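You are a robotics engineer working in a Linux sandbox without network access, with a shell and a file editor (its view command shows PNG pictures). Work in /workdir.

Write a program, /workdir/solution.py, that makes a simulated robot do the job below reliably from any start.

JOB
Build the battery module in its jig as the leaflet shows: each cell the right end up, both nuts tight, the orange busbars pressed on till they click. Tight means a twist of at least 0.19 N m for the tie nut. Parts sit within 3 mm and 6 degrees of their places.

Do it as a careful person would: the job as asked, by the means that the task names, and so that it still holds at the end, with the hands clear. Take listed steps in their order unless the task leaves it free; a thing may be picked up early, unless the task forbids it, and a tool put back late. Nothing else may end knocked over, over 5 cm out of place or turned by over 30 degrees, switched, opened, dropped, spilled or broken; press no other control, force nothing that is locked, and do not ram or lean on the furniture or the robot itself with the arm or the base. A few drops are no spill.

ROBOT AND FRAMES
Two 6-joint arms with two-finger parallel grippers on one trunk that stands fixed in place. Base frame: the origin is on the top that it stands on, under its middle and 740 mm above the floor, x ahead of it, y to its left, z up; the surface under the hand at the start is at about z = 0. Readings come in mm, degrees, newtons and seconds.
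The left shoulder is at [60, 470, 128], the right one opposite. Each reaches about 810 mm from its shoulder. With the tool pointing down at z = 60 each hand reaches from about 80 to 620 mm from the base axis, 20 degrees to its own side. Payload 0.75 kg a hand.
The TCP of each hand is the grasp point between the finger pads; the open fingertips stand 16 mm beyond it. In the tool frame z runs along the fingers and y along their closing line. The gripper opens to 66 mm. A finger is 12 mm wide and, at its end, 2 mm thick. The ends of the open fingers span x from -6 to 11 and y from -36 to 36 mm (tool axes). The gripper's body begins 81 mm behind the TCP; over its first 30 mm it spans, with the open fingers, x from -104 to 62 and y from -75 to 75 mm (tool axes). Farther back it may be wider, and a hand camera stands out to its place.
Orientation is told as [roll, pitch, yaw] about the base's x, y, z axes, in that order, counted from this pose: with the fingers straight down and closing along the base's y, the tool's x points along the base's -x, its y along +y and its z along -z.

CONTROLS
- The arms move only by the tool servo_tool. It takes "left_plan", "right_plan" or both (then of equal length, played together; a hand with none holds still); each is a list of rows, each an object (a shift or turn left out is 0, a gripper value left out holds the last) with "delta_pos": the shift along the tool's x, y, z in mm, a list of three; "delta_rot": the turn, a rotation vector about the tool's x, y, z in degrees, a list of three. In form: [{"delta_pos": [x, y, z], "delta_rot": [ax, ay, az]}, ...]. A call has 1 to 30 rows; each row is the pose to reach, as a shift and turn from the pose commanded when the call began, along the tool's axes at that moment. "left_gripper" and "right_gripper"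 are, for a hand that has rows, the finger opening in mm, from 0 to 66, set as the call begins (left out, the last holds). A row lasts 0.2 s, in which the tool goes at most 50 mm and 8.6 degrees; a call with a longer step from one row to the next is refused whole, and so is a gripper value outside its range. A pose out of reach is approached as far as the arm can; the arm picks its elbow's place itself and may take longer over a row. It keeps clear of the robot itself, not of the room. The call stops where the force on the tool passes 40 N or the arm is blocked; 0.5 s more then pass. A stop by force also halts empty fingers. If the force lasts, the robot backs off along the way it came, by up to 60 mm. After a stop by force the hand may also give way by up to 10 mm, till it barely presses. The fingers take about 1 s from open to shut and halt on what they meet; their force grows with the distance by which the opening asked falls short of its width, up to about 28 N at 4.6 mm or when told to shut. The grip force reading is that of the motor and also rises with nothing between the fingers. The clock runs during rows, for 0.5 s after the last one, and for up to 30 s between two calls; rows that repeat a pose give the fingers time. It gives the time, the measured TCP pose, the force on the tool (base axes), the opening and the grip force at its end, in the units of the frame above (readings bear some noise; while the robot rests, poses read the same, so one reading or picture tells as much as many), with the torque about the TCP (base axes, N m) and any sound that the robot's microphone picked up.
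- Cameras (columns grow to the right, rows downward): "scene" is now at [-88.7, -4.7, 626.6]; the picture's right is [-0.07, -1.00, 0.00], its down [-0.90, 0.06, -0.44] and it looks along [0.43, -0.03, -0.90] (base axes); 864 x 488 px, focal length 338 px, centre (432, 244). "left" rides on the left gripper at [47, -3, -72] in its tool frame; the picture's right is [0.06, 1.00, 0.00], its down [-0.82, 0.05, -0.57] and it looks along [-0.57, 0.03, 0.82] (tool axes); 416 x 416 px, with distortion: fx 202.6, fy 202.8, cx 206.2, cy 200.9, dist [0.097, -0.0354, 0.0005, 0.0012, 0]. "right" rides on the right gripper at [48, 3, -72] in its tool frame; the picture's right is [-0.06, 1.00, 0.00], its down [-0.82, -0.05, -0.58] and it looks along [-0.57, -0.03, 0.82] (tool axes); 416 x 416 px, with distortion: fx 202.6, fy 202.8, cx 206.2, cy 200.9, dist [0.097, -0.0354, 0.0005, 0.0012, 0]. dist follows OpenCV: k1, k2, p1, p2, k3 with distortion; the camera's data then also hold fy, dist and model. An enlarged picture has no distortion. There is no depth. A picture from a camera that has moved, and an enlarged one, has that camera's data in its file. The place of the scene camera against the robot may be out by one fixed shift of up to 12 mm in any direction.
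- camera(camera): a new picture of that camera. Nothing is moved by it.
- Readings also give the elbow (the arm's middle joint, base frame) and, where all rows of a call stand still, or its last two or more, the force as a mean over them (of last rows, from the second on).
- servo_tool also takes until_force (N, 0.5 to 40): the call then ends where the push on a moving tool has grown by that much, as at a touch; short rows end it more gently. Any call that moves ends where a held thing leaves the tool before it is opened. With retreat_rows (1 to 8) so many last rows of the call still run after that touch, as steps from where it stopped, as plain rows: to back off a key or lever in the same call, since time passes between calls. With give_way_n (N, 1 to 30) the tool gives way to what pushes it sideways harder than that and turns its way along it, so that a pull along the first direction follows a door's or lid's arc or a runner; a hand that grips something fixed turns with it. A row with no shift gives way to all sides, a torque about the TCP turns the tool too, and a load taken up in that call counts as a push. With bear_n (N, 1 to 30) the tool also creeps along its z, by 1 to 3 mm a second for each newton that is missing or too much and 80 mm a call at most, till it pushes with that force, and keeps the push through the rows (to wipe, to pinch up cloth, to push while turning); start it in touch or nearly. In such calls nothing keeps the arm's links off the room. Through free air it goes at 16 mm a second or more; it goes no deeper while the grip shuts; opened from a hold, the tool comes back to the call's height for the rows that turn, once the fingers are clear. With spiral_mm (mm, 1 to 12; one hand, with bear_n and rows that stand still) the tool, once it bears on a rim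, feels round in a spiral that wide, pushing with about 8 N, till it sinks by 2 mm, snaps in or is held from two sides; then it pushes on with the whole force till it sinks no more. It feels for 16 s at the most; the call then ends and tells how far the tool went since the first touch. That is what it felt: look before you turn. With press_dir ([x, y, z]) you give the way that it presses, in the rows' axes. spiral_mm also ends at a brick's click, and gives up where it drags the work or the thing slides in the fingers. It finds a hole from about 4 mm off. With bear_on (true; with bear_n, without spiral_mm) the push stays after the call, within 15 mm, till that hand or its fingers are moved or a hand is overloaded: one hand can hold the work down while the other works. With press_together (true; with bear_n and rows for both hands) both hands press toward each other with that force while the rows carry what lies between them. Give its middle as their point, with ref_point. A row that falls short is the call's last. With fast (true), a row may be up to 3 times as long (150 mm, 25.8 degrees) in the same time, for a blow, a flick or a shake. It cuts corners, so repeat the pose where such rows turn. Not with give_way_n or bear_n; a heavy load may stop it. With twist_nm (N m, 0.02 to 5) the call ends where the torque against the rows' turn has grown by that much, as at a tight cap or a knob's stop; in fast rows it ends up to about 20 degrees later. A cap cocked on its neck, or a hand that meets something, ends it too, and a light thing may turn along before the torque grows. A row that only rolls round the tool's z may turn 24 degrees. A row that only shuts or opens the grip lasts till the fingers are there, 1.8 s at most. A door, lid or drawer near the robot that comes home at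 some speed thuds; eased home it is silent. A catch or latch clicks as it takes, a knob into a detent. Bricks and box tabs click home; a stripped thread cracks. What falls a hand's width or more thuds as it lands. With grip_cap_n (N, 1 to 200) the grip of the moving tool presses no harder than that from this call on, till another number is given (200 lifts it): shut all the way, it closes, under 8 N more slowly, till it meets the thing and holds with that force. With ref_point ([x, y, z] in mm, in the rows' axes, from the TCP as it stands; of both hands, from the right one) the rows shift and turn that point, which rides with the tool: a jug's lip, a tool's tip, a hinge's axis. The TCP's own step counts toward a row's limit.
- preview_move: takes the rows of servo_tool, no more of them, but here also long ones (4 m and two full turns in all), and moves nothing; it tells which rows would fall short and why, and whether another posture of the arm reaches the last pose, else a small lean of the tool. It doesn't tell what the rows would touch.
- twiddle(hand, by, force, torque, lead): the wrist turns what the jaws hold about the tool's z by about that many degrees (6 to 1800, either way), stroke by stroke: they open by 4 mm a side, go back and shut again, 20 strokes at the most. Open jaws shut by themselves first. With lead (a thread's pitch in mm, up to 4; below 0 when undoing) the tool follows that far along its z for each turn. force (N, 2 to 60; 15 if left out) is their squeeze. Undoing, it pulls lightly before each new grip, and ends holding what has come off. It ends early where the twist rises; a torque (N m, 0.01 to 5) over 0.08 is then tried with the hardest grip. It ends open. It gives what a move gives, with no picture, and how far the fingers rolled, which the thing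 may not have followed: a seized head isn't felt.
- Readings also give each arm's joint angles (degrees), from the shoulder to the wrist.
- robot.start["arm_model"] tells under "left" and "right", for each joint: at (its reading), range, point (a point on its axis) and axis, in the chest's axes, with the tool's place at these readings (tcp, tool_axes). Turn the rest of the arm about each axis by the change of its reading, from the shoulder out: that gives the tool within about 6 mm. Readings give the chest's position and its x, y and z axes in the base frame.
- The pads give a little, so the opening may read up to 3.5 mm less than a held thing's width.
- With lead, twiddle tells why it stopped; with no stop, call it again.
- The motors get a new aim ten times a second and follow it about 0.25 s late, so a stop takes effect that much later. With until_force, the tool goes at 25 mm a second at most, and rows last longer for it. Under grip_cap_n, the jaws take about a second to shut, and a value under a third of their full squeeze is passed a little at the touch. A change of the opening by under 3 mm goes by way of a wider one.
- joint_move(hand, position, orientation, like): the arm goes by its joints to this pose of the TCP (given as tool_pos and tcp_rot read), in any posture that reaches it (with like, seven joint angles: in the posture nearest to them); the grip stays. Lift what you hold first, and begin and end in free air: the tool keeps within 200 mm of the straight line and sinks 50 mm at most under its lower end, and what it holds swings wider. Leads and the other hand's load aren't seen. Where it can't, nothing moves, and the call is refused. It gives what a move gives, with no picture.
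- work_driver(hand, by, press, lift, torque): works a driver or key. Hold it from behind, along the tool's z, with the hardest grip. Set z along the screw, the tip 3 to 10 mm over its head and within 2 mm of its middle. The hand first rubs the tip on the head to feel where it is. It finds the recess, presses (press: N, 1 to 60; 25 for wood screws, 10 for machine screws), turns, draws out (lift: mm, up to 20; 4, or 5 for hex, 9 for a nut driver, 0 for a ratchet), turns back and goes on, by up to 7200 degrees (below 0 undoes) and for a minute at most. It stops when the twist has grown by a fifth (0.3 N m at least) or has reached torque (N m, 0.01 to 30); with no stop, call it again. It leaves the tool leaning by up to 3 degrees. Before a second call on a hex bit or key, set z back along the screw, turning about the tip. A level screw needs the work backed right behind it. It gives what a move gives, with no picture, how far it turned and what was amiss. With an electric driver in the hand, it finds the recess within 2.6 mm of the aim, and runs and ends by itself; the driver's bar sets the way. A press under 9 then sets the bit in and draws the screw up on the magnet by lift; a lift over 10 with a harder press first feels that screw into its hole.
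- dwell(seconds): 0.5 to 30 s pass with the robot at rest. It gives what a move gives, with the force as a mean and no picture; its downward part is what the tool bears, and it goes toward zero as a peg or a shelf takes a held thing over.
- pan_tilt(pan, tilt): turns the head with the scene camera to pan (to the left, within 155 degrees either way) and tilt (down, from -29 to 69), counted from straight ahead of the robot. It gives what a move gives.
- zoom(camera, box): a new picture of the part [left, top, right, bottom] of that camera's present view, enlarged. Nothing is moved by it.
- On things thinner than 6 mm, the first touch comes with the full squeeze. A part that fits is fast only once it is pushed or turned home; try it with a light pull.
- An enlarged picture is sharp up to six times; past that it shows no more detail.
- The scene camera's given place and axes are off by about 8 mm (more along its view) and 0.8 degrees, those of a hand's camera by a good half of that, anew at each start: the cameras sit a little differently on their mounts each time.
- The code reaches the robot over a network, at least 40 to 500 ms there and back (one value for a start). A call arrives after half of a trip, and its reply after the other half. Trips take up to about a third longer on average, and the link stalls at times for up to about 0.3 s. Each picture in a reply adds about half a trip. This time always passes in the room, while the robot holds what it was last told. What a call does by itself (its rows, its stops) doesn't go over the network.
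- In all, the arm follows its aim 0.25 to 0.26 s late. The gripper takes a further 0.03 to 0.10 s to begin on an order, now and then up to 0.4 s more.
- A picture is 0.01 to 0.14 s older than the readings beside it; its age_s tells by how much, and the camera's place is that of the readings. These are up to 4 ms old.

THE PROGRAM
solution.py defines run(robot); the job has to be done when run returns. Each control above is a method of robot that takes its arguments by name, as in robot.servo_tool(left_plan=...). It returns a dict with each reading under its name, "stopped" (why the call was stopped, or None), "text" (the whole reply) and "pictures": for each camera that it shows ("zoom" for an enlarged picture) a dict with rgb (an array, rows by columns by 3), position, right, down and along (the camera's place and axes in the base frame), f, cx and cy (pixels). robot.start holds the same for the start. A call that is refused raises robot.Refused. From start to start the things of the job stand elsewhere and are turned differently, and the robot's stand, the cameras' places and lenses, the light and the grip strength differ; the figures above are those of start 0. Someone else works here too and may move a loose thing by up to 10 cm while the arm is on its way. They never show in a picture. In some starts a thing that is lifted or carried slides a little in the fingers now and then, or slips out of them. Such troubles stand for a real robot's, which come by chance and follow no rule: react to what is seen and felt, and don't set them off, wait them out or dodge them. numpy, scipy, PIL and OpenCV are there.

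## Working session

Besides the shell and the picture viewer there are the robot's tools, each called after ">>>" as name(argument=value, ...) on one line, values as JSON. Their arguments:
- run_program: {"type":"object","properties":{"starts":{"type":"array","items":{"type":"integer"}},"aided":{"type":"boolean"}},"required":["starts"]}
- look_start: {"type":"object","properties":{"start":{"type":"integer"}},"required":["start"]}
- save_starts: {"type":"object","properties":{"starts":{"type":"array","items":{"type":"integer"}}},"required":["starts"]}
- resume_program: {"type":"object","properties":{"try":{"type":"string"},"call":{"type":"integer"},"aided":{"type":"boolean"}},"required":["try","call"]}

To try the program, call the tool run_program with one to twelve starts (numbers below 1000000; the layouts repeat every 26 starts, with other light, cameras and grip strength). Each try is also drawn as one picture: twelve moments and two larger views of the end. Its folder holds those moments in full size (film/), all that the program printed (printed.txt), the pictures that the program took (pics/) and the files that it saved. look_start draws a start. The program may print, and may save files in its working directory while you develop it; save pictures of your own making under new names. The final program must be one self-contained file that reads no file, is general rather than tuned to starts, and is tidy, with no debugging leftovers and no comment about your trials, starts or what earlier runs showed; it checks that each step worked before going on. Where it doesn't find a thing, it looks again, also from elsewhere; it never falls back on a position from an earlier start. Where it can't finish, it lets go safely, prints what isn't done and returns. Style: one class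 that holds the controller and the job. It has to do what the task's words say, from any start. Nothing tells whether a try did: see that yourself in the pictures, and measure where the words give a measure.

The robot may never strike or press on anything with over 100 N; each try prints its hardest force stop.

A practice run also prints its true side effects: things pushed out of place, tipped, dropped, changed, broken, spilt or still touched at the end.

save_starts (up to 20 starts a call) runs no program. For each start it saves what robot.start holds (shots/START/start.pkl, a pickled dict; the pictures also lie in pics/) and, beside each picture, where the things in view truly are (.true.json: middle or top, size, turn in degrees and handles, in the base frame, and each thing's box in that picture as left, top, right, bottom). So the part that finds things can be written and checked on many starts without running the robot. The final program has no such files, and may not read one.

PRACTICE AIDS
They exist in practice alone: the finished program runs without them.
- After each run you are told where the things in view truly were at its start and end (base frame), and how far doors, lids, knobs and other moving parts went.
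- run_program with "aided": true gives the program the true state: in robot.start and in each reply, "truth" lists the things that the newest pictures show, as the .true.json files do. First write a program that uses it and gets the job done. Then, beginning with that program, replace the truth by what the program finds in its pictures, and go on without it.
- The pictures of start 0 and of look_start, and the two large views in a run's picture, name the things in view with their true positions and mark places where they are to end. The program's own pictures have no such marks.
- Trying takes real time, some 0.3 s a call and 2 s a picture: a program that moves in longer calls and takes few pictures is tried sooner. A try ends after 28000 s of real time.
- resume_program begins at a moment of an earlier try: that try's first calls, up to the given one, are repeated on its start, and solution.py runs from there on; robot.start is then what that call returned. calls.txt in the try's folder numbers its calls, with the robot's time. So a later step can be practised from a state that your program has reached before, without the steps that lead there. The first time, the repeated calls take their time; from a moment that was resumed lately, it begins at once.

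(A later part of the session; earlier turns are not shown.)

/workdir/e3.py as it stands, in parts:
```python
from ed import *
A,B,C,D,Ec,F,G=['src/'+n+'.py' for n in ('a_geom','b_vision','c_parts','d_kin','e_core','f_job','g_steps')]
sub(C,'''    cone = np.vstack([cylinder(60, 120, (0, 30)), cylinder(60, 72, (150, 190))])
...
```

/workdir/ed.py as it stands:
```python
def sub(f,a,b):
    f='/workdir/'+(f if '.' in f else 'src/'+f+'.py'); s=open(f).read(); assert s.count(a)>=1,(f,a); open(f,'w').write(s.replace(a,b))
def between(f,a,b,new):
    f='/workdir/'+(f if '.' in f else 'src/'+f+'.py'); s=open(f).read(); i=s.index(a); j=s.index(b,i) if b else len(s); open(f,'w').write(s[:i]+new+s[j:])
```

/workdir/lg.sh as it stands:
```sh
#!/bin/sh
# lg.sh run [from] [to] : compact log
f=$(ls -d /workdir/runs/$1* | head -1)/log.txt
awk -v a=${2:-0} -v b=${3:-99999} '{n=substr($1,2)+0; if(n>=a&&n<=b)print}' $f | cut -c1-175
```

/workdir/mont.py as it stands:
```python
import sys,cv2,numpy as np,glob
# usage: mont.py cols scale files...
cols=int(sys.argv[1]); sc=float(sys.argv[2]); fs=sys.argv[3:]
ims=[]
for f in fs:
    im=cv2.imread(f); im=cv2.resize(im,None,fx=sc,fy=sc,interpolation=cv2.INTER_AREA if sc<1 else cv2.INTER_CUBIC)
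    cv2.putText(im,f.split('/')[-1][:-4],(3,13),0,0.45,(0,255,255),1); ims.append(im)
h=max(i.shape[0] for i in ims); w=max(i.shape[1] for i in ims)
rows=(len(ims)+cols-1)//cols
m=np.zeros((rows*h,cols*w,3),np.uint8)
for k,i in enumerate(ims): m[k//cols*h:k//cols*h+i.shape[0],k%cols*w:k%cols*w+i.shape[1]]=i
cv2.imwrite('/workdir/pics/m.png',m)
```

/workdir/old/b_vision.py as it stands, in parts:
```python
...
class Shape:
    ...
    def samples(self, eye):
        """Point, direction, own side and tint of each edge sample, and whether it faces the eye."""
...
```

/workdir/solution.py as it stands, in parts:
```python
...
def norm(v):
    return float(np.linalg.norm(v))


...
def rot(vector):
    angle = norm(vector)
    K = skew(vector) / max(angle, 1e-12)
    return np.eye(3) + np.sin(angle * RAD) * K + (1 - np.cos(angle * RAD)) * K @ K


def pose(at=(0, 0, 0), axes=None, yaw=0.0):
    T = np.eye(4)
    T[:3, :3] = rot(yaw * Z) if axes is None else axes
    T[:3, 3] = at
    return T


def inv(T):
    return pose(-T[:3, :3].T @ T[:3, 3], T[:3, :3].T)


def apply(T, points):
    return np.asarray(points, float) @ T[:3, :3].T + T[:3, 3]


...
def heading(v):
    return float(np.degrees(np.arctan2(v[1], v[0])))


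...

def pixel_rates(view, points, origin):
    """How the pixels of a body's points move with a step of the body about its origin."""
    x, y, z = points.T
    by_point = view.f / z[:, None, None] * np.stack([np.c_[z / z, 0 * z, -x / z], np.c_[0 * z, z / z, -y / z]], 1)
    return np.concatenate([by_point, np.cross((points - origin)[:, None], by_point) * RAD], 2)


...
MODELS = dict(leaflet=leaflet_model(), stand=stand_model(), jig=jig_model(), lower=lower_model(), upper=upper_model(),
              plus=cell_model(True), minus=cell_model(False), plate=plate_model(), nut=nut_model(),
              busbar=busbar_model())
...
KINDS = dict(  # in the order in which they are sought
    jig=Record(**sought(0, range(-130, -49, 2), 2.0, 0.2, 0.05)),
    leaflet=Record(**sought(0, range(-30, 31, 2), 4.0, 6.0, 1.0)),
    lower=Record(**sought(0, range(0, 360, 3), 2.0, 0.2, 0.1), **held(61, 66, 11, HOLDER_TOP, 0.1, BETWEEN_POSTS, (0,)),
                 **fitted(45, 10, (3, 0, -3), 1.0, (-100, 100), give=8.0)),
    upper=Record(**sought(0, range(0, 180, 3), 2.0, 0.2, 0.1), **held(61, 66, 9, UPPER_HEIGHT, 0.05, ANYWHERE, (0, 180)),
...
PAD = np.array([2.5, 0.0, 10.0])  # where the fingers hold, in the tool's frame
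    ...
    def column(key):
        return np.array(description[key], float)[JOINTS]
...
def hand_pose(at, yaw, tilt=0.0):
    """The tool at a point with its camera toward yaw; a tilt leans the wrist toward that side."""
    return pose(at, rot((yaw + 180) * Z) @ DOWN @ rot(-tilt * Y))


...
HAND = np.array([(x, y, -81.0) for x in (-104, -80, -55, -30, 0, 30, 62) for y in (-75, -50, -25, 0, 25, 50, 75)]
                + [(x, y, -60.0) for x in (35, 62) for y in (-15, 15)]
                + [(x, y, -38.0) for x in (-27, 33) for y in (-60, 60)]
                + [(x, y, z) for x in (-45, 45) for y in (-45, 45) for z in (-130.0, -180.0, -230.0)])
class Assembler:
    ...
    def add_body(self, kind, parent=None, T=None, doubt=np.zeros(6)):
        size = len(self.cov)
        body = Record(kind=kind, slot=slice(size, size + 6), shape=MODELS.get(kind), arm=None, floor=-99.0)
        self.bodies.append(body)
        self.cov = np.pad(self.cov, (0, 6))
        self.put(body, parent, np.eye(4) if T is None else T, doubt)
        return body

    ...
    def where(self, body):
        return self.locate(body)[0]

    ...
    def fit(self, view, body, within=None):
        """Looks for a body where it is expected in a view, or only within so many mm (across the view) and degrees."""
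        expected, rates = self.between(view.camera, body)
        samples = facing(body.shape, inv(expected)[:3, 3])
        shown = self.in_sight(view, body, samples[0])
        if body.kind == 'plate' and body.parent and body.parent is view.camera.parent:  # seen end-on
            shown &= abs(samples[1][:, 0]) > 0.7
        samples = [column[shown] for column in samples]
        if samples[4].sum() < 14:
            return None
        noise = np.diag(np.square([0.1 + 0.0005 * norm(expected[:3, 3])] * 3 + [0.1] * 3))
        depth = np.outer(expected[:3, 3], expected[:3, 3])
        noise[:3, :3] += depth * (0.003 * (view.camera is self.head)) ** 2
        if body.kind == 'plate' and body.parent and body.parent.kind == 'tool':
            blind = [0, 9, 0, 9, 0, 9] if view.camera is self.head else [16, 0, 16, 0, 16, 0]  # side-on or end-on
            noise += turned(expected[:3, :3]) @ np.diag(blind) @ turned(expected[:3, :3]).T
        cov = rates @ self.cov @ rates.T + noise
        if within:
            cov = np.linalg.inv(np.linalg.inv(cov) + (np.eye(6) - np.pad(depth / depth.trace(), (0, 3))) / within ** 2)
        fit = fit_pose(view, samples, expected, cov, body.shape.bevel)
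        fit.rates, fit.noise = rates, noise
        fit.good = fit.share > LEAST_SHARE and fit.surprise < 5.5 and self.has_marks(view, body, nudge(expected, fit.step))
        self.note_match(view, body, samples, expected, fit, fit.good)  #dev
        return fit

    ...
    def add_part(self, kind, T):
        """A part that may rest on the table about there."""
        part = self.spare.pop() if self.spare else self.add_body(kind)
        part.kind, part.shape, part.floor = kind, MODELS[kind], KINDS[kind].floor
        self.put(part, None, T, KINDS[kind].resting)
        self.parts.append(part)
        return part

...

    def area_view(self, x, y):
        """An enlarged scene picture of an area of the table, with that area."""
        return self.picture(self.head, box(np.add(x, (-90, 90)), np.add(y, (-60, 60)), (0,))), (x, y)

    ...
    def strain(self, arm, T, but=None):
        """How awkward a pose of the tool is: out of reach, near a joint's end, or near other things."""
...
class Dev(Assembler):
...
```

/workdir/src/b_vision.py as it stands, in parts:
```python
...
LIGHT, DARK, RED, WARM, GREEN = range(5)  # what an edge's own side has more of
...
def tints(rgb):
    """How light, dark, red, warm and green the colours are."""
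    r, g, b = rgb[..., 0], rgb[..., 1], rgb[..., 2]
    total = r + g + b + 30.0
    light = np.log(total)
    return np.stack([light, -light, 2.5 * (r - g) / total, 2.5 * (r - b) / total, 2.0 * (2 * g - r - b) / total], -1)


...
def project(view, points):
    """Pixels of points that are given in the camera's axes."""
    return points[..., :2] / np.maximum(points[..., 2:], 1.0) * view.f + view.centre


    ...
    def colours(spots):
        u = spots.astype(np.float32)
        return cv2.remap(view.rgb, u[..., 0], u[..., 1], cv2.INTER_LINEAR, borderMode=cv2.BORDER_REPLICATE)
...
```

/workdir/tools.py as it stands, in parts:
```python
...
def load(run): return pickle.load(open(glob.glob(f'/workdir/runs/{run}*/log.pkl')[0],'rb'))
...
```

>>> run_program(starts=[0,1,2,3], aided=true)

```text
start 0: the program ran to its end; ended at 221 s after 118 calls; force stops 0; side effects: none; picture: runs/044_start0/film.png
truly, at the start (base frame, mm): lower cell holder middle [97.0, -242.0, 47.0], turned -122.0 degrees; cooling plate middle [425.0, 291.0, 21.0], turned 95.0 degrees; upper cell holder middle [307.0, -385.0, 7.0], turned -107.0 degrees; module cell middle [252.0, 269.0, 39.0], turned -98.0 degrees; module cell middle [212.0, 319.0, 39.0], turned -51.0 degrees; module cell middle [200.0, 231.0, 39.0], turned -4.0 degrees; module cell middle [303.0, 306.0, 39.0], turned 43.0 degrees; module cell middle [285.0, 175.0, 39.0], turned 90.0 degrees; module cell middle [194.0, 188.0, 39.0], turned 137.0 degrees; module cell middle [240.0, 182.0, 39.0], turned -176.0 degrees; module cell middle [206.0, 275.0, 39.0], turned -129.0 degrees; module cell middle [246.0, 225.0, 39.0], turned -82.0 degrees; module cell middle [297.0, 263.0, 39.0], turned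 -35.0 degrees; module cell middle [257.0, 312.0, 39.0], turned 12.0 degrees; module cell middle [291.0, 219.0, 39.0], turned 59.0 degrees; insulated busbar middle [389.0, 51.0, 17.0], turned -81.0 degrees
truly, at the end (base frame, mm): lower cell holder middle [97.0, -242.0, 47.0], turned -122.0 degrees; cooling plate middle [426.0, 291.0, 21.0], turned 96.0 degrees; upper cell holder middle [307.0, -385.0, 7.0], turned -107.0 degrees; module cell middle [252.0, 268.0, 39.0], turned -99.0 degrees; module cell middle [212.0, 319.0, 39.0], turned -51.0 degrees; module cell middle [201.0, 231.0, 39.0], turned -3.0 degrees; module cell middle [302.0, 305.0, 39.0], turned 49.0 degrees; module cell middle [294.0, 188.0, 47.0], turned 77.0 degrees; module cell middle [394.0, 230.0, 11.0], turned 44.0 degrees; module cell middle [289.0, 5.0, 21.0], turned 6.0 degrees; module cell middle [206.0, 275.0, 39.0], turned -129.0 degrees; module cell middle [204.0, 170.0, 35.0], turned 66.0 degrees; module cell middle [297.0, 263.0, 39.0], turned -42.0 degrees; module cell middle [257.0, 312.0, 39.0], turned 12.0 degrees; module cell middle [275.0, 267.0, 34.0], turned 152.0 degrees; insulated busbar middle [389.0, 51.0, 17.0], turned -81.0 degrees
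0 minus 14 [281. 164. 121.] [([289.0, 189.0, 48.0], 78.0, 151)]
1 plus 37 [242. 140. 124.] [([289.0, 189.0, 48.0], 78.0, 151), ([289.0, 5.0, 21.0], 6.0, 90), ([291.0, 222.0, 40.0], 59.0, 5)]
2 minus 54 [208. 133. 124.] [([289.0, 189.0, 48.0], 78.0, 151), ([394.0, 230.0, 11.0], 44.0, 90), ([289.0, 5.0, 21.0], 6.0, 90), ([291.0, 222.0, 40.0], 59.0, 5)]
3 plus 4 [290. 211. 125.] [([294.0, 188.0, 47.0], 76.0, 148), ([394.0, 230.0, 11.0], 44.0, 90), ([289.0, 5.0, 21.0], 6.0, 90), ([275.0, 267.0, 34.0], 152.0, 90)]
4 minus 55 [250. 166. 124.] [([294.0, 188.0, 47.0], 77.0, 148), ([394.0, 230.0, 11.0], 44.0, 90), ([289.0, 5.0, 21.0], 6.0, 90), ([204.0, 170.0, 35.0], 66.0, 90), ([275.0, 267.0, 34.0], 152.0, 90)]
calls 113 t=220.0 real=206 cpu=23

start 1: the program ran to its end; ended at 165 s after 114 calls; force stops 0; side effects: none; picture: runs/044_start1/film.png
truly, at the start (base frame, mm): lower cell holder middle [86.0, -235.0, 47.0], turned -106.0 degrees; cooling plate middle [115.0, 138.0, 21.0], turned -82.0 degrees; upper cell holder middle [308.0, -268.0, 7.0], turned 109.0 degrees; module cell middle [397.0, 362.0, 39.0], turned -77.0 degrees; module cell middle [342.0, 395.0, 39.0], turned -30.0 degrees; module cell middle [362.0, 309.0, 39.0], turned 17.0 degrees; module cell middle [431.0, 415.0, 39.0], turned 64.0 degrees; module cell middle [461.0, 287.0, 39.0], turned 111.0 degrees; module cell middle [371.0, 266.0, 39.0], turned 158.0 degrees; module cell middle [416.0, 276.0, 39.0], turned -155.0 degrees; module cell middle [352.0, 352.0, 39.0], turned -108.0 degrees; module cell middle [406.0, 319.0, 39.0], turned -61.0 degrees; module cell middle [441.0, 372.0, 39.0], turned -14.0 degrees; module cell middle [387.0, 405.0, 39.0], turned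 33.0 degrees; module cell middle [451.0, 329.0, 39.0], turned 80.0 degrees; insulated busbar middle [408.0, 143.0, 17.0], turned -91.0 degrees
truly, at the end (base frame, mm): lower cell holder middle [86.0, -235.0, 47.0], turned -106.0 degrees; cooling plate middle [115.0, 138.0, 21.0], turned -82.0 degrees; upper cell holder middle [308.0, -268.0, 7.0], turned 109.0 degrees; module cell middle [397.0, 362.0, 39.0], turned -77.0 degrees; module cell middle [342.0, 395.0, 39.0], turned -30.0 degrees; module cell middle [304.0, 218.0, 11.0], turned 81.0 degrees; module cell middle [432.0, 415.0, 39.0], turned 64.0 degrees; module cell middle [548.0, 304.0, 11.0], turned 113.0 degrees; module cell middle [392.0, 268.0, 34.0], turned 81.0 degrees; module cell middle [503.0, 235.0, 11.0], turned 12.0 degrees; module cell middle [352.0, 352.0, 39.0], turned -108.0 degrees; module cell middle [420.0, 299.0, 34.0], turned -140.0 degrees; module cell middle [441.0, 372.0, 39.0], turned -14.0 degrees; module cell middle [387.0, 405.0, 39.0], turned 33.0 degrees; module cell middle [451.0, 330.0, 39.0], turned 80.0 degrees; insulated busbar middle [408.0, 143.0, 17.0], turned -91.0 degrees
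0 minus 5 [367. 263. 123.] [([390.0, 280.0, 34.0], 134.0, 90)]
1 plus 27 [407. 250. 125.] [([390.0, 280.0, 34.0], 134.0, 90), ([408.0, 252.0, 59.0], -156.0, 0)]
2 minus 10 [402. 314. 125.] [([393.0, 268.0, 35.0], 82.0, 90), ([503.0, 235.0, 11.0], 12.0, 90), ([423.0, 301.0, 34.0], -142.0, 90)]
3 plus 35 [351. 273. 123.] [([304.0, 218.0, 11.0], 81.0, 90), ([393.0, 270.0, 35.0], 82.0, 90), ([503.0, 235.0, 11.0], 12.0, 90), ([423.0, 301.0, 35.0], -141.0, 90)]
4 minus 10 [455. 279. 126.] [([304.0, 218.0, 11.0], 81.0, 90), ([548.0, 304.0, 11.0], 113.0, 90), ([392.0, 268.0, 34.0], 81.0, 90), ([503.0, 235.0, 11.0], 12.0, 90), ([420.0, 299.0, 34.0], -140.0, 90)]
calls 109 t=164.3 real=128 cpu=20

start 2: the program ran to its end; ended at 224 s after 116 calls; force stops 0; side effects: none; picture: runs/044_start2/film.png
truly, at the start (base frame, mm): lower cell holder middle [61.0, -183.0, 47.0], turned 109.0 degrees; cooling plate middle [346.0, 263.0, 21.0], turned 74.0 degrees; upper cell holder middle [319.0, -435.0, 7.0], turned 4.0 degrees; module cell middle [103.0, 253.0, 39.0], turned -80.0 degrees; module cell middle [49.0, 288.0, 39.0], turned -33.0 degrees; module cell middle [65.0, 201.0, 39.0], turned 14.0 degrees; module cell middle [140.0, 304.0, 39.0], turned 61.0 degrees; module cell middle [163.0, 174.0, 39.0], turned 108.0 degrees; module cell middle [73.0, 158.0, 39.0], turned 155.0 degrees; module cell middle [118.0, 166.0, 39.0], turned -158.0 degrees; module cell middle [57.0, 245.0, 39.0], turned -111.0 degrees; module cell middle [110.0, 210.0, 39.0], turned -64.0 degrees; module cell middle [148.0, 261.0, 39.0], turned -17.0 degrees; module cell middle [95.0, 296.0, 39.0], turned 30.0 degrees; module cell middle [156.0, 218.0, 39.0],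 turned 77.0 degrees; insulated busbar middle [400.0, 44.0, 17.0], turned -92.0 degrees
truly, at the end (base frame, mm): lower cell holder middle [61.0, -183.0, 47.0], turned 109.0 degrees; cooling plate middle [346.0, 263.0, 21.0], turned 74.0 degrees; upper cell holder middle [319.0, -435.0, 7.0], turned 4.0 degrees; module cell middle [103.0, 253.0, 39.0], turned -80.0 degrees; module cell middle [49.0, 288.0, 39.0], turned -33.0 degrees; module cell middle [65.0, 201.0, 39.0], turned 15.0 degrees; module cell middle [140.0, 304.0, 39.0], turned 61.0 degrees; module cell middle [258.0, 288.0, 11.0], turned -96.0 degrees; module cell middle [65.0, 169.0, 47.0], turned 110.0 degrees; module cell middle [136.0, 62.0, 11.0], turned 174.0 degrees; module cell middle [57.0, 245.0, 39.0], turned -111.0 degrees; module cell middle [169.0, 160.0, 35.0], turned -112.0 degrees; module cell middle [148.0, 261.0, 39.0], turned -17.0 degrees; module cell middle [95.0, 296.0, 39.0], turned 30.0 degrees; module cell middle [243.0, 247.0, 11.0], turned 37.0 degrees; insulated busbar middle [400.0, 44.0, 17.0], turned -92.0 degrees
0 minus 45 [176. 131. 122.] [([257.0, 287.0, 11.0], -96.0, 90)]
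1 plus 55 [143. 107. 123.] [([257.0, 287.0, 11.0], -96.0, 90), ([136.0, 62.0, 11.0], 174.0, 90), ([110.0, 210.0, 39.0], -64.0, 180)]
2 minus 10 [ 80. 144. 127.] [([257.0, 287.0, 11.0], -96.0, 90), ([65.0, 169.0, 47.0], 111.0, 151), ([136.0, 62.0, 11.0], 174.0, 90), ([110.0, 210.0, 39.0], -64.0, 180)]
3 plus 20 [165. 194. 124.] [([258.0, 288.0, 11.0], -96.0, 90), ([65.0, 169.0, 47.0], 111.0, 151), ([136.0, 62.0, 11.0], 174.0, 90), ([110.0, 210.0, 39.0], -64.0, 180), ([243.0, 247.0, 11.0], 37.0, 90)]
4 minus 36 [131. 171. 126.] [([258.0, 288.0, 11.0], -96.0, 90), ([65.0, 169.0, 47.0], 110.0, 151), ([136.0, 62.0, 11.0], 174.0, 90), ([169.0, 160.0, 35.0], -112.0, 90), ([243.0, 247.0, 11.0], 37.0, 90)]
calls 111 t=223.3 real=208 cpu=21

start 3: the program ran to its end; ended at 186 s after 115 calls; force stops 0; side effects: none; picture: runs/044_start3/film.png
truly, at the start (base frame, mm): lower cell holder middle [171.0, -234.0, 47.0], turned 95.0 degrees; cooling plate middle [308.0, 568.0, 21.0], turned 146.0 degrees; upper cell holder middle [311.0, -359.0, 7.0], turned -89.0 degrees; module cell middle [342.0, 345.0, 39.0], turned -61.0 degrees; module cell middle [280.0, 361.0, 39.0], turned -14.0 degrees; module cell middle [323.0, 284.0, 39.0], turned 33.0 degrees; module cell middle [360.0, 406.0, 39.0], turned 80.0 degrees; module cell middle [425.0, 291.0, 39.0], turned 127.0 degrees; module cell middle [344.0, 246.0, 39.0], turned 174.0 degrees; module cell middle [384.0, 268.0, 39.0], turned -139.0 degrees; module cell middle [301.0, 323.0, 39.0], turned -92.0 degrees; module cell middle [363.0, 307.0, 39.0], turned -45.0 degrees; module cell middle [382.0, 368.0, 39.0], turned 2.0 degrees; module cell middle [320.0, 384.0, 39.0], turned 49.0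 degrees; module cell middle [403.0, 329.0, 39.0], turned 96.0 degrees; insulated busbar middle [399.0, 112.0, 17.0], turned -83.0 degrees
truly, at the end (base frame, mm): lower cell holder middle [171.0, -234.0, 47.0], turned 95.0 degrees; cooling plate middle [308.0, 568.0, 21.0], turned 146.0 degrees; upper cell holder middle [311.0, -359.0, 7.0], turned -89.0 degrees; module cell middle [342.0, 345.0, 39.0], turned -61.0 degrees; module cell middle [279.0, 336.0, 59.0], turned -5.0 degrees; module cell middle [321.0, 265.0, 59.0], turned 23.0 degrees; module cell middle [360.0, 406.0, 39.0], turned 80.0 degrees; module cell middle [425.0, 291.0, 39.0], turned 127.0 degrees; module cell middle [335.0, 221.0, 59.0], turned 168.0 degrees; module cell middle [389.0, 187.0, 15.0], turned -150.0 degrees; module cell middle [301.0, 323.0, 39.0], turned -92.0 degrees; module cell middle [376.0, 326.0, 34.0], turned -33.0 degrees; module cell middle [381.0, 371.0, 40.0], turned -5.0 degrees; module cell middle [320.0, 384.0, 39.0], turned 49.0 degrees; module cell middle [403.0, 329.0, 39.0], turned 96.0 degrees; insulated busbar middle [399.0, 112.0, 17.0], turned -83.0 degrees
0 minus 29 [334. 219. 122.] [([335.0, 221.0, 59.0], 168.0, 180)]
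1 plus 46 [373. 226. 123.] [([335.0, 221.0, 59.0], 168.0, 180), ([389.0, 187.0, 15.0], -150.0, 82)]
2 minus 25 [356. 287. 123.] [([335.0, 221.0, 59.0], 168.0, 180), ([389.0, 187.0, 15.0], -150.0, 82), ([376.0, 326.0, 34.0], -33.0, 90)]
3 plus 19 [323. 265. 124.] [([321.0, 265.0, 59.0], 23.0, 0), ([335.0, 221.0, 59.0], 168.0, 180), ([389.0, 187.0, 15.0], -150.0, 82), ([376.0, 326.0, 34.0], -33.0, 90), ([403.0, 329.0, 39.0], 96.0, 0)]
4 minus 28 [282. 333. 125.] [([279.0, 336.0, 59.0], -5.0, 180), ([321.0, 265.0, 59.0], 23.0, 0), ([335.0, 221.0, 59.0], 168.0, 180), ([389.0, 187.0, 15.0], -150.0, 82), ([376.0, 326.0, 34.0], -33.0, 90)]
calls 110 t=185.2 real=163 cpu=22
```

```bash
cd /workdir; ls shots | tr '\n' ' '; python mont.py 4 0.42 $(for r in 041_start52 041_start53 041_start54 041_start56 041_start60 041_start62 041_start63 041_start64 044_start0 044_start1 044_start2 044_start3 033_start6 033_start7 033_start8 033_start9; do ls runs/$r/v/*.jpg | sed -n 4p; done)
```

```text
0 1 10 11 12 2 3 4 5 6 7 8 9 
```

View /workdir/pics/m.png

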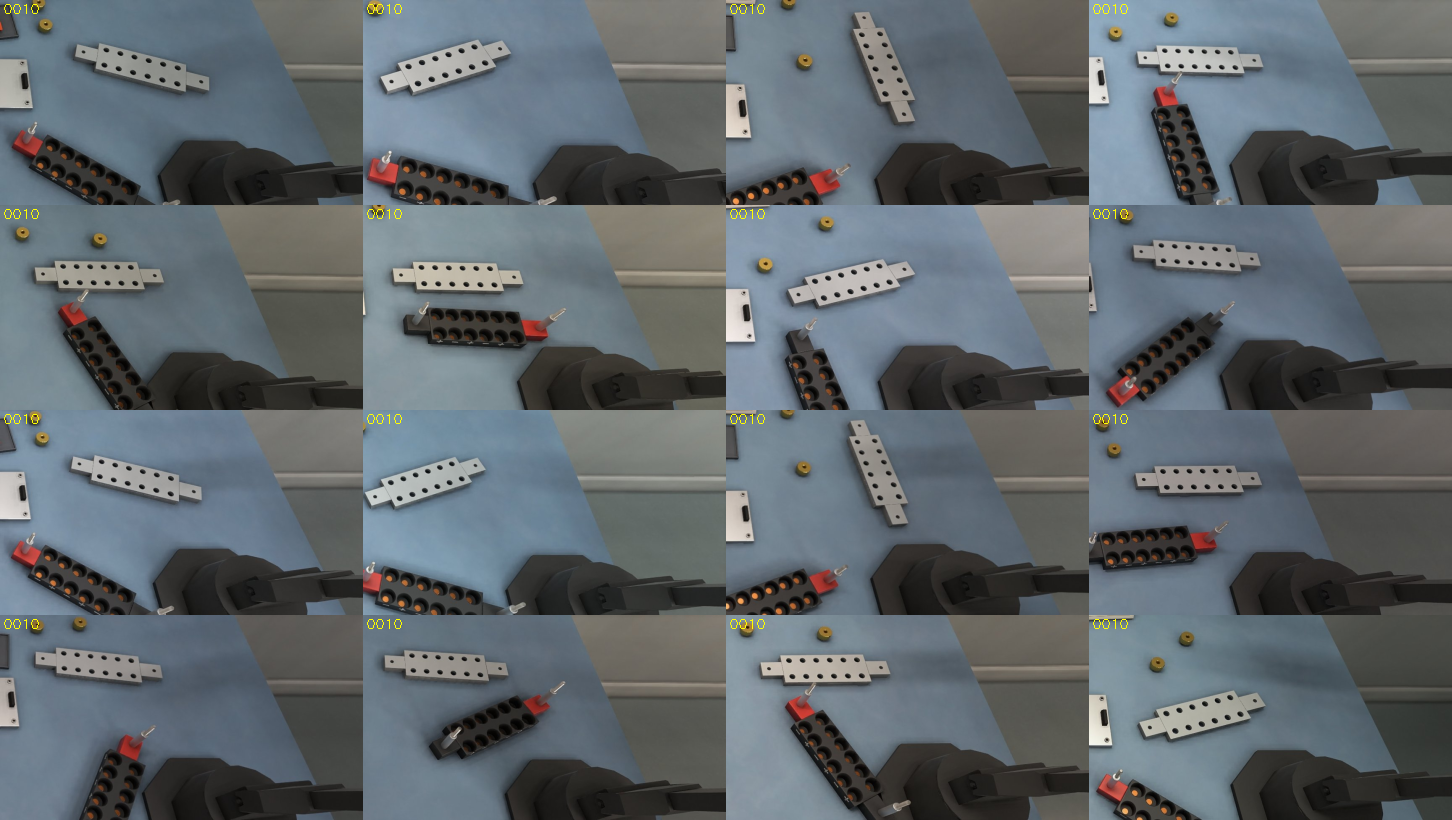

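```bash
cd /workdir; python mont.py 2 0.85 $(for r in 044_start0 044_start1 044_start2 044_start3; do ls runs/$r/v/*.jpg | tail -1; done)
```

```text
(no output)
```

View /workdir/pics/m.png

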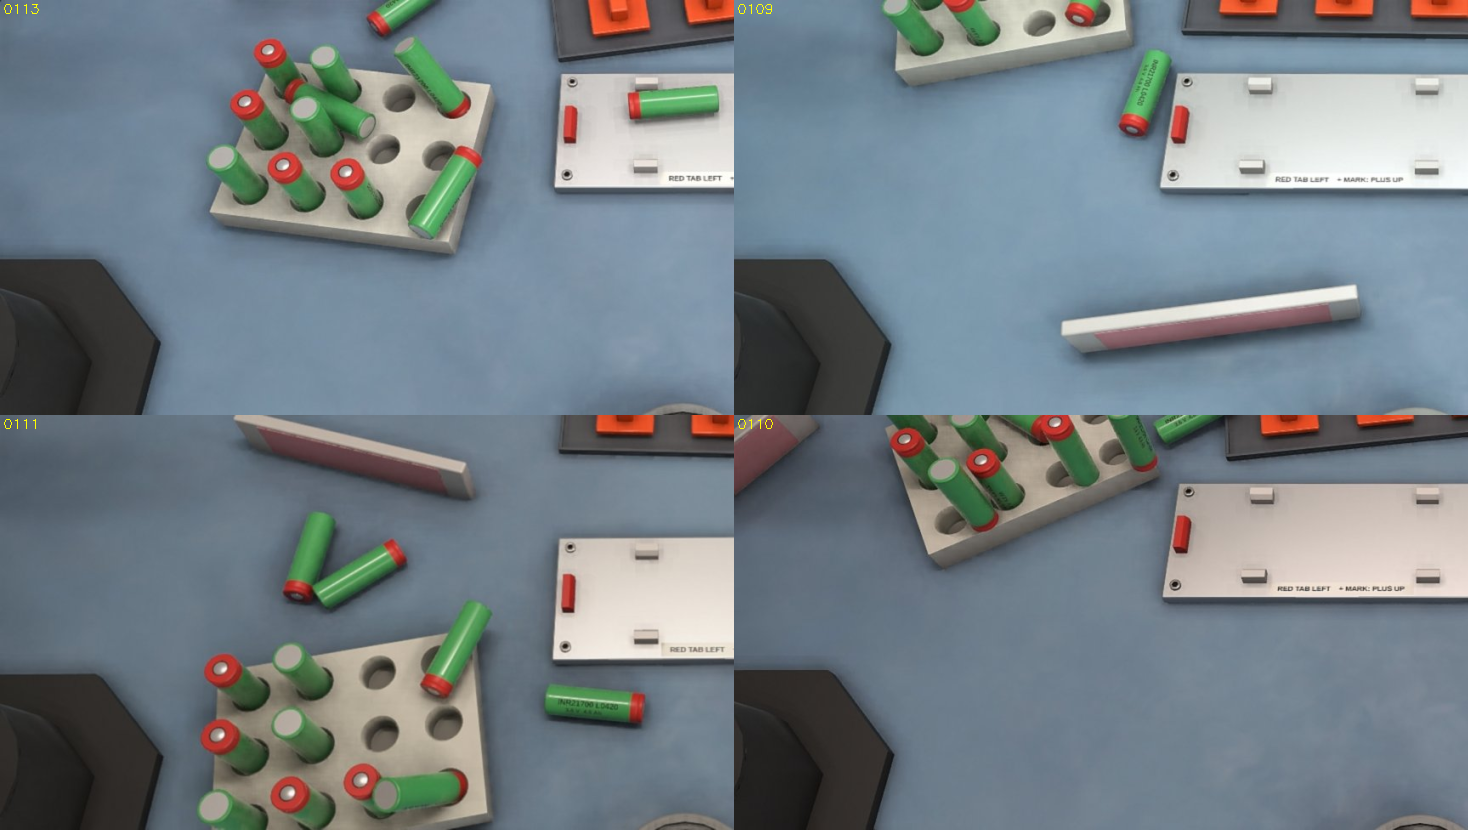

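```bash
cd /workdir; cat > t40.py <<'E'
import pickle, numpy as np
from solution import *
n, state, reply = pickle.load(open('runs/041_start64/cp_1.pkl','rb'))
s = Dev.__new__(Dev); vars(s).update(state)
for b in s.bodies:
    if b.kind in MODELS: b.shape = MODELS[b.kind]
print(s.arms[0].chain.low, s.arms[0].chain.high)
s.parts = []
rng = np.random.default_rng(0)
def g(rho, pad): return hand_pose((0,0,pad),0,rho) @ pose(-PAD)
res=[]
for k in range(60):
    at = np.array([rng.uniform(60,500), rng.uniform(50,400), rng.choice([10.5,34.5])]); yaw = rng.uniform(0,360)
    if norm(at[:2]-(60,470))<150: continue
    T = pose(at, yaw=yaw) @ pose(axes=rot(-90*Y)) @ pose(-35*Z)
    row=[]
    for rho in (52,60,70,78,-45,-52):
        best=1e9
        for arm in s.arms:
            G = T @ pose(yaw=0 if rho>0 else 180) @ g(rho,59)
            best=min(best, s.strain(arm,G))
        row.append(best)
    res.append(row)
    if min(row)>8: print(at.round(), round(yaw), np.round(row), G[2,2].round(2))
res=np.array(res); print((res<8).mean(0), (res.min(1)<8).mean(), (res[:,:4].min(1)<8).mean(), (res[:,:3].min(1)<8).mean())
arm=s.arms[0]
for rho in (52,60,70,78,-45,-52):
    print(rho,[round(min(s.strain(arm, pose((x,y,0),yaw=heading(arm.chain.points[0]-(x,y,0))+d) @ g(rho,59)) for d in ([0] if rho>0 else range(0,360,30)))) for x,y in ((100,100),(200,100),(150,200),(300,150),(400,200),(450,300),(350,400))], apply(g(rho,59),HAND)[:,2].min().round())
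E
python t40.py
```

```text
[-172.  -14.   22. -172. -102. -172.] [172.  67. 175. 172. 123. 172.]
[115. 285.  34.] 222 [  34.  329. 1402. 1869.   23.   34.] -0.79
[229. 399.  34.] 353 [4236. 5720. 6334. 5354. 3358. 4366.] -0.79
[ 86. 168.  10.] 54 [130. 145.  56.  26. 142. 121.] -0.79
[242. 307.  34.] 336 [3246. 3787. 3137. 1942. 2278. 3189.] -0.79
[111. 305.  34.] 334 [1672. 2744. 3764. 4000.  698. 1770.] -0.79
[239. 368.  34.] 16 [1186. 2010. 2632. 2558.  236. 1167.] -0.79
[441.  71.  34.] 137 [3273. 3268. 3290. 3412. 3492. 3255.] -0.79
[146. 252.  34.] 346 [ 11.  14. 515. 544.  10.  13.] -0.79
[ 92. 225.  34.] 268 [3890. 4559. 3421. 2010. 2856. 3865.] -0.79
[0.77 0.74 0.75 0.77 0.74 0.77] 0.8421052631578947 0.8245614035087719 0.7894736842105263
52 [0, 0, 2183, 0, 0, 0, 1515] 55.0
60 [0, 0, 816, 0, 0, 0, 75] 42.0
70 [0, 0, 73, 0, 0, 0, 26] 27.0
78 [0, 0, 90, 0, 0, 0, 57] 15.0
-45 [0, 0, 0, 0, 1, 1, 0] 48.0
-52 [1, 1, 0, 1, 1, 1, 0] 31.0
```

```bash
cd /workdir; ./lg.sh 033_start6 586 900 | grep "\*\*\|CHECK" | cut -c1-150 | head -70; tail -5 runs/033_start6/printed.txt
```

```text
[586] ** MISHAP a tie nut the right arm did not get where it was sent
[599] ** choice nut right 0.8 0.7 200 [  0.   0.  21.   0.   0. 180.]
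[606] ** gripped 24.3 33.1 [ 0.4   0.17  0.87  0.03  0.02 -0.03]
[608] ** in hand [  0.45   0.24  23.     0.29   0.97 179.96] 24.3
[611] ** in hand [  0.48   0.26  23.09   1.49   1.15 179.97] 24.3
[614] ** in hand [  0.5    0.29  23.14   1.79   1.57 179.98] 24.3
[616] ** in hand [   0.33    0.21   24.07   -3.47   -1.95 -179.92] 24.3
[616] ** lowered 3 [-4.39  0.89  7.57 -0.03 -0.26 -0.06]
[623] ** MISHAP a tie nut it is not seen in its place
[632] ** choice nut right 17.4 0.7 340 [  0.   0.  21.   0.   0. 180.]
[632] ** choice nut right 1.9 0.0 300 [  3.42  -0.    20.4   31.26  -0.   177.27]
[636] ** MISHAP a tie nut it is not where it was seen
[669] ** choice nut right 4251.7 0.7 340 [  0.   0.  21.   0.   0. 180.]
[669] ** choice nut left 2.0 0.0 140 [  3.42  -0.    20.4   31.26  -0.   177.27]
[676] ** gripped 24.9 33.0 [-0.89  0.2  -0.15  0.05  0.    0.05]
[678] ** in hand [   3.04    0.28   19.05  -31.07   -1.12 -177.19] 24.9
[681] ** aside [136. -18.   0.] 0.02290506751986162 153
[689] ** choice nut right 2.5 0.7 180 [  0.   0.  21.   0.   0. 180.]
[703] ** gripped 25.0 33.2 [-0.17 -0.04 -1.09 -0.27  0.04 -0.06]
[705] ** in hand [   1.62   -0.03   19.25   -4.69    1.46 -178.83] 25.0
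[707] ** in hand [   1.35    0.07   19.44   -4.65    0.44 -179.04] 25.0
[709] ** in hand [   1.32   -0.16   18.92   -3.18    1.12 -179.18] 25.0
[720] ** in hand [ -1.18  -0.29   9.61 -37.12  -2.2  175.74] 24.2
[720] ** lowered 3 [-5.24 -0.54 16.68  0.67 26.71  0.59]
[723] ** in hand [ -1.53  -0.42   9.62 -37.59  -2.5  175.63] 24.2
[723] ** MISHAP a tie nut it has turned too far in the hand
[726] ** aside [ 424. -282.    0.] 0.035271296833017725 153
[762] ** choice nut right 0.7 0.7 0 [  0.   0.  21.   0.   0. 180.]
[770] ** gripped 24.2 33.2 [ 0.05  0.41 -0.89  0.08  0.14  0.23]
[772] ** in hand [   1.48   -0.04   19.56   -4.      0.42 -179.38] 24.2
[775] ** in hand [   2.06   -0.02   19.06   -6.25    0.27 -179.33] 24.2
[777] ** in hand [   2.23    0.06   18.75   -6.03   -0.09 -179.31] 24.2
[780] ** in hand [   5.06    0.23   14.94  -42.46    0.38 -170.04] 24.2
[780] ** lowered 3 [ -1.49  -0.24  14.73   0.71 -22.98  -4.27]
[783] ** in hand [   5.02    0.13   14.6   -41.84    0.86 -170.5 ] 24.2
[783] ** MISHAP a tie nut it has turned too far in the hand
[786] ** aside [136. 126.   0.] 0.0013106057639461649 152
Trouble with a tie nut: it is not where it was seen.
Trouble with a tie nut: it has turned too far in the hand.
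Trouble with a tie nut: it has turned too far in the hand.
Not done: a tie nut, a tie nut, a busbar, a busbar, a busbar
calls 794 t=1250.7 real=1257 cpu=83
```

```bash
cd /workdir; python - <<'E'
from ed import *
# ---- vision
sub('b_vision','''def pixel_rates(''','''def pixel_rates(''') if 'def pixel_rates(' in open('/workdir/src/b_vision.py').read() else None
s=open('/workdir/src/b_vision.py').read()
s=s.rstrip('\n')+'''


def search_cell(clues, near):
    """The middle and the axis of the cell that best covers the green and red of some views, near a point."""
    random, stations = np.random.default_rng(0), np.linspace(-31, 31, 8)
    draws = np.c_[near + random.uniform(-50, 50, (100000, 3)), random.normal(size=(100000, 3))]
    for spread in (5.0, 3.0, 2.0, 1.0, 0.5, 0.0):
        draws[:, 3:] /= np.linalg.norm(draws[:, 3:], axis=1, keepdims=True)
        points, score = draws[:, None, :3] + stations[:, None] * draws[:, None, 3:], 0.0
        for clue in clues:
            u = np.clip(np.rint(project(clue.view, apply(clue.inward, points))).astype(int), 0, clue.view.size - 1)
            score += clue.colours[u[..., 1], u[..., 0], (stations > 30).astype(int)].sum(1)
        best = draws[np.argsort(-score)[:60]]
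        draws = np.repeat(best, 150, axis=0) + spread * random.normal(size=(9000, 6)) * np.repeat([1, 0.04], 3)
    return best[0, :3], best[0, 3:]
'''
open('/workdir/src/b_vision.py','w').write(s)

# ---- core
sub('e_core',"arm=None, floor=-99.0)","arm=None, floor=-99.0,\n                      fallen=False)")
sub('e_core','''        samples = [column[shown] for column in samples]
''','''        samples = [column[shown] for column in samples]
        samples[4] |= body.fallen  # it shows little but its flanks
''')

# ---- finding
sub('f_job','''        part.kind, part.shape, part.floor = kind, MODELS[kind], KINDS[kind].floor''','''        part.kind, part.shape, part.floor, part.fallen = kind, MODELS[kind], KINDS[kind].floor, False''')
sub('f_job','''    def area_view(self, x, y):''','''    def clue(self, view):
        """Where a view is green and where it is red, apart from the known cells and the leaflet."""
        inward, unknown = inv(self.where(view.camera)), np.ones(view.size[::-1], np.uint8)
        for part in self.parts:
            corners = apply(inward @ self.where(part), part.shape.corners)
            if part.kind in ('minus', 'plus', 'leaflet') and corners[:, 2].min() > 20:
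                cv2.fillConvexPoly(unknown, cv2.convexHull(project(view, corners).astype(np.int32)), 0)
        scale = view.f / norm(self.where(view.camera)[:3, 3] - 30 * Z * (view.camera is self.head) - self.aimed)
        masks = np.dstack([(view.tints[..., GREEN] > 0.4) & (view.tints[..., RED] < 0), view.tints[..., RED] > 0.45])
        return Record(view=view, inward=inward, colours=np.float32(masks - 0.3) * unknown[..., None])

    def area_view(self, x, y):''')
E
python - <<'E'
import pickle,cv2,numpy as np,sys
sys.path.insert(0,'/workdir')
from solution import *
ims=[]
for r in ('044_start0','044_start1','044_start2','044_start3'):
    d=pickle.load(open(f'/workdir/runs/{r}/dev.pkl','rb'))
    for v in (d['views'][-1], [v for v in d['views'] if v['cam']=='left'][-3]):
        im=cv2.imdecode(v['im'],1); t=tints(im[:,:,::-1].astype(np.float32))
        g=(t[...,GREEN]>0.4)&(t[...,RED]<0); rd=t[...,RED]>0.45
        o=(im*0.5).astype(np.uint8); o[g]=(0,255,0); o[rd]=(0,0,255)
        ims.append(cv2.resize(o,None,fx=300/o.shape[0],fy=300/o.shape[0]))
cv2.imwrite('/workdir/pics/m.png',np.vstack([np.hstack(ims[:4]),np.hstack(ims[4:])]))
E
```

```text
(no output)
```

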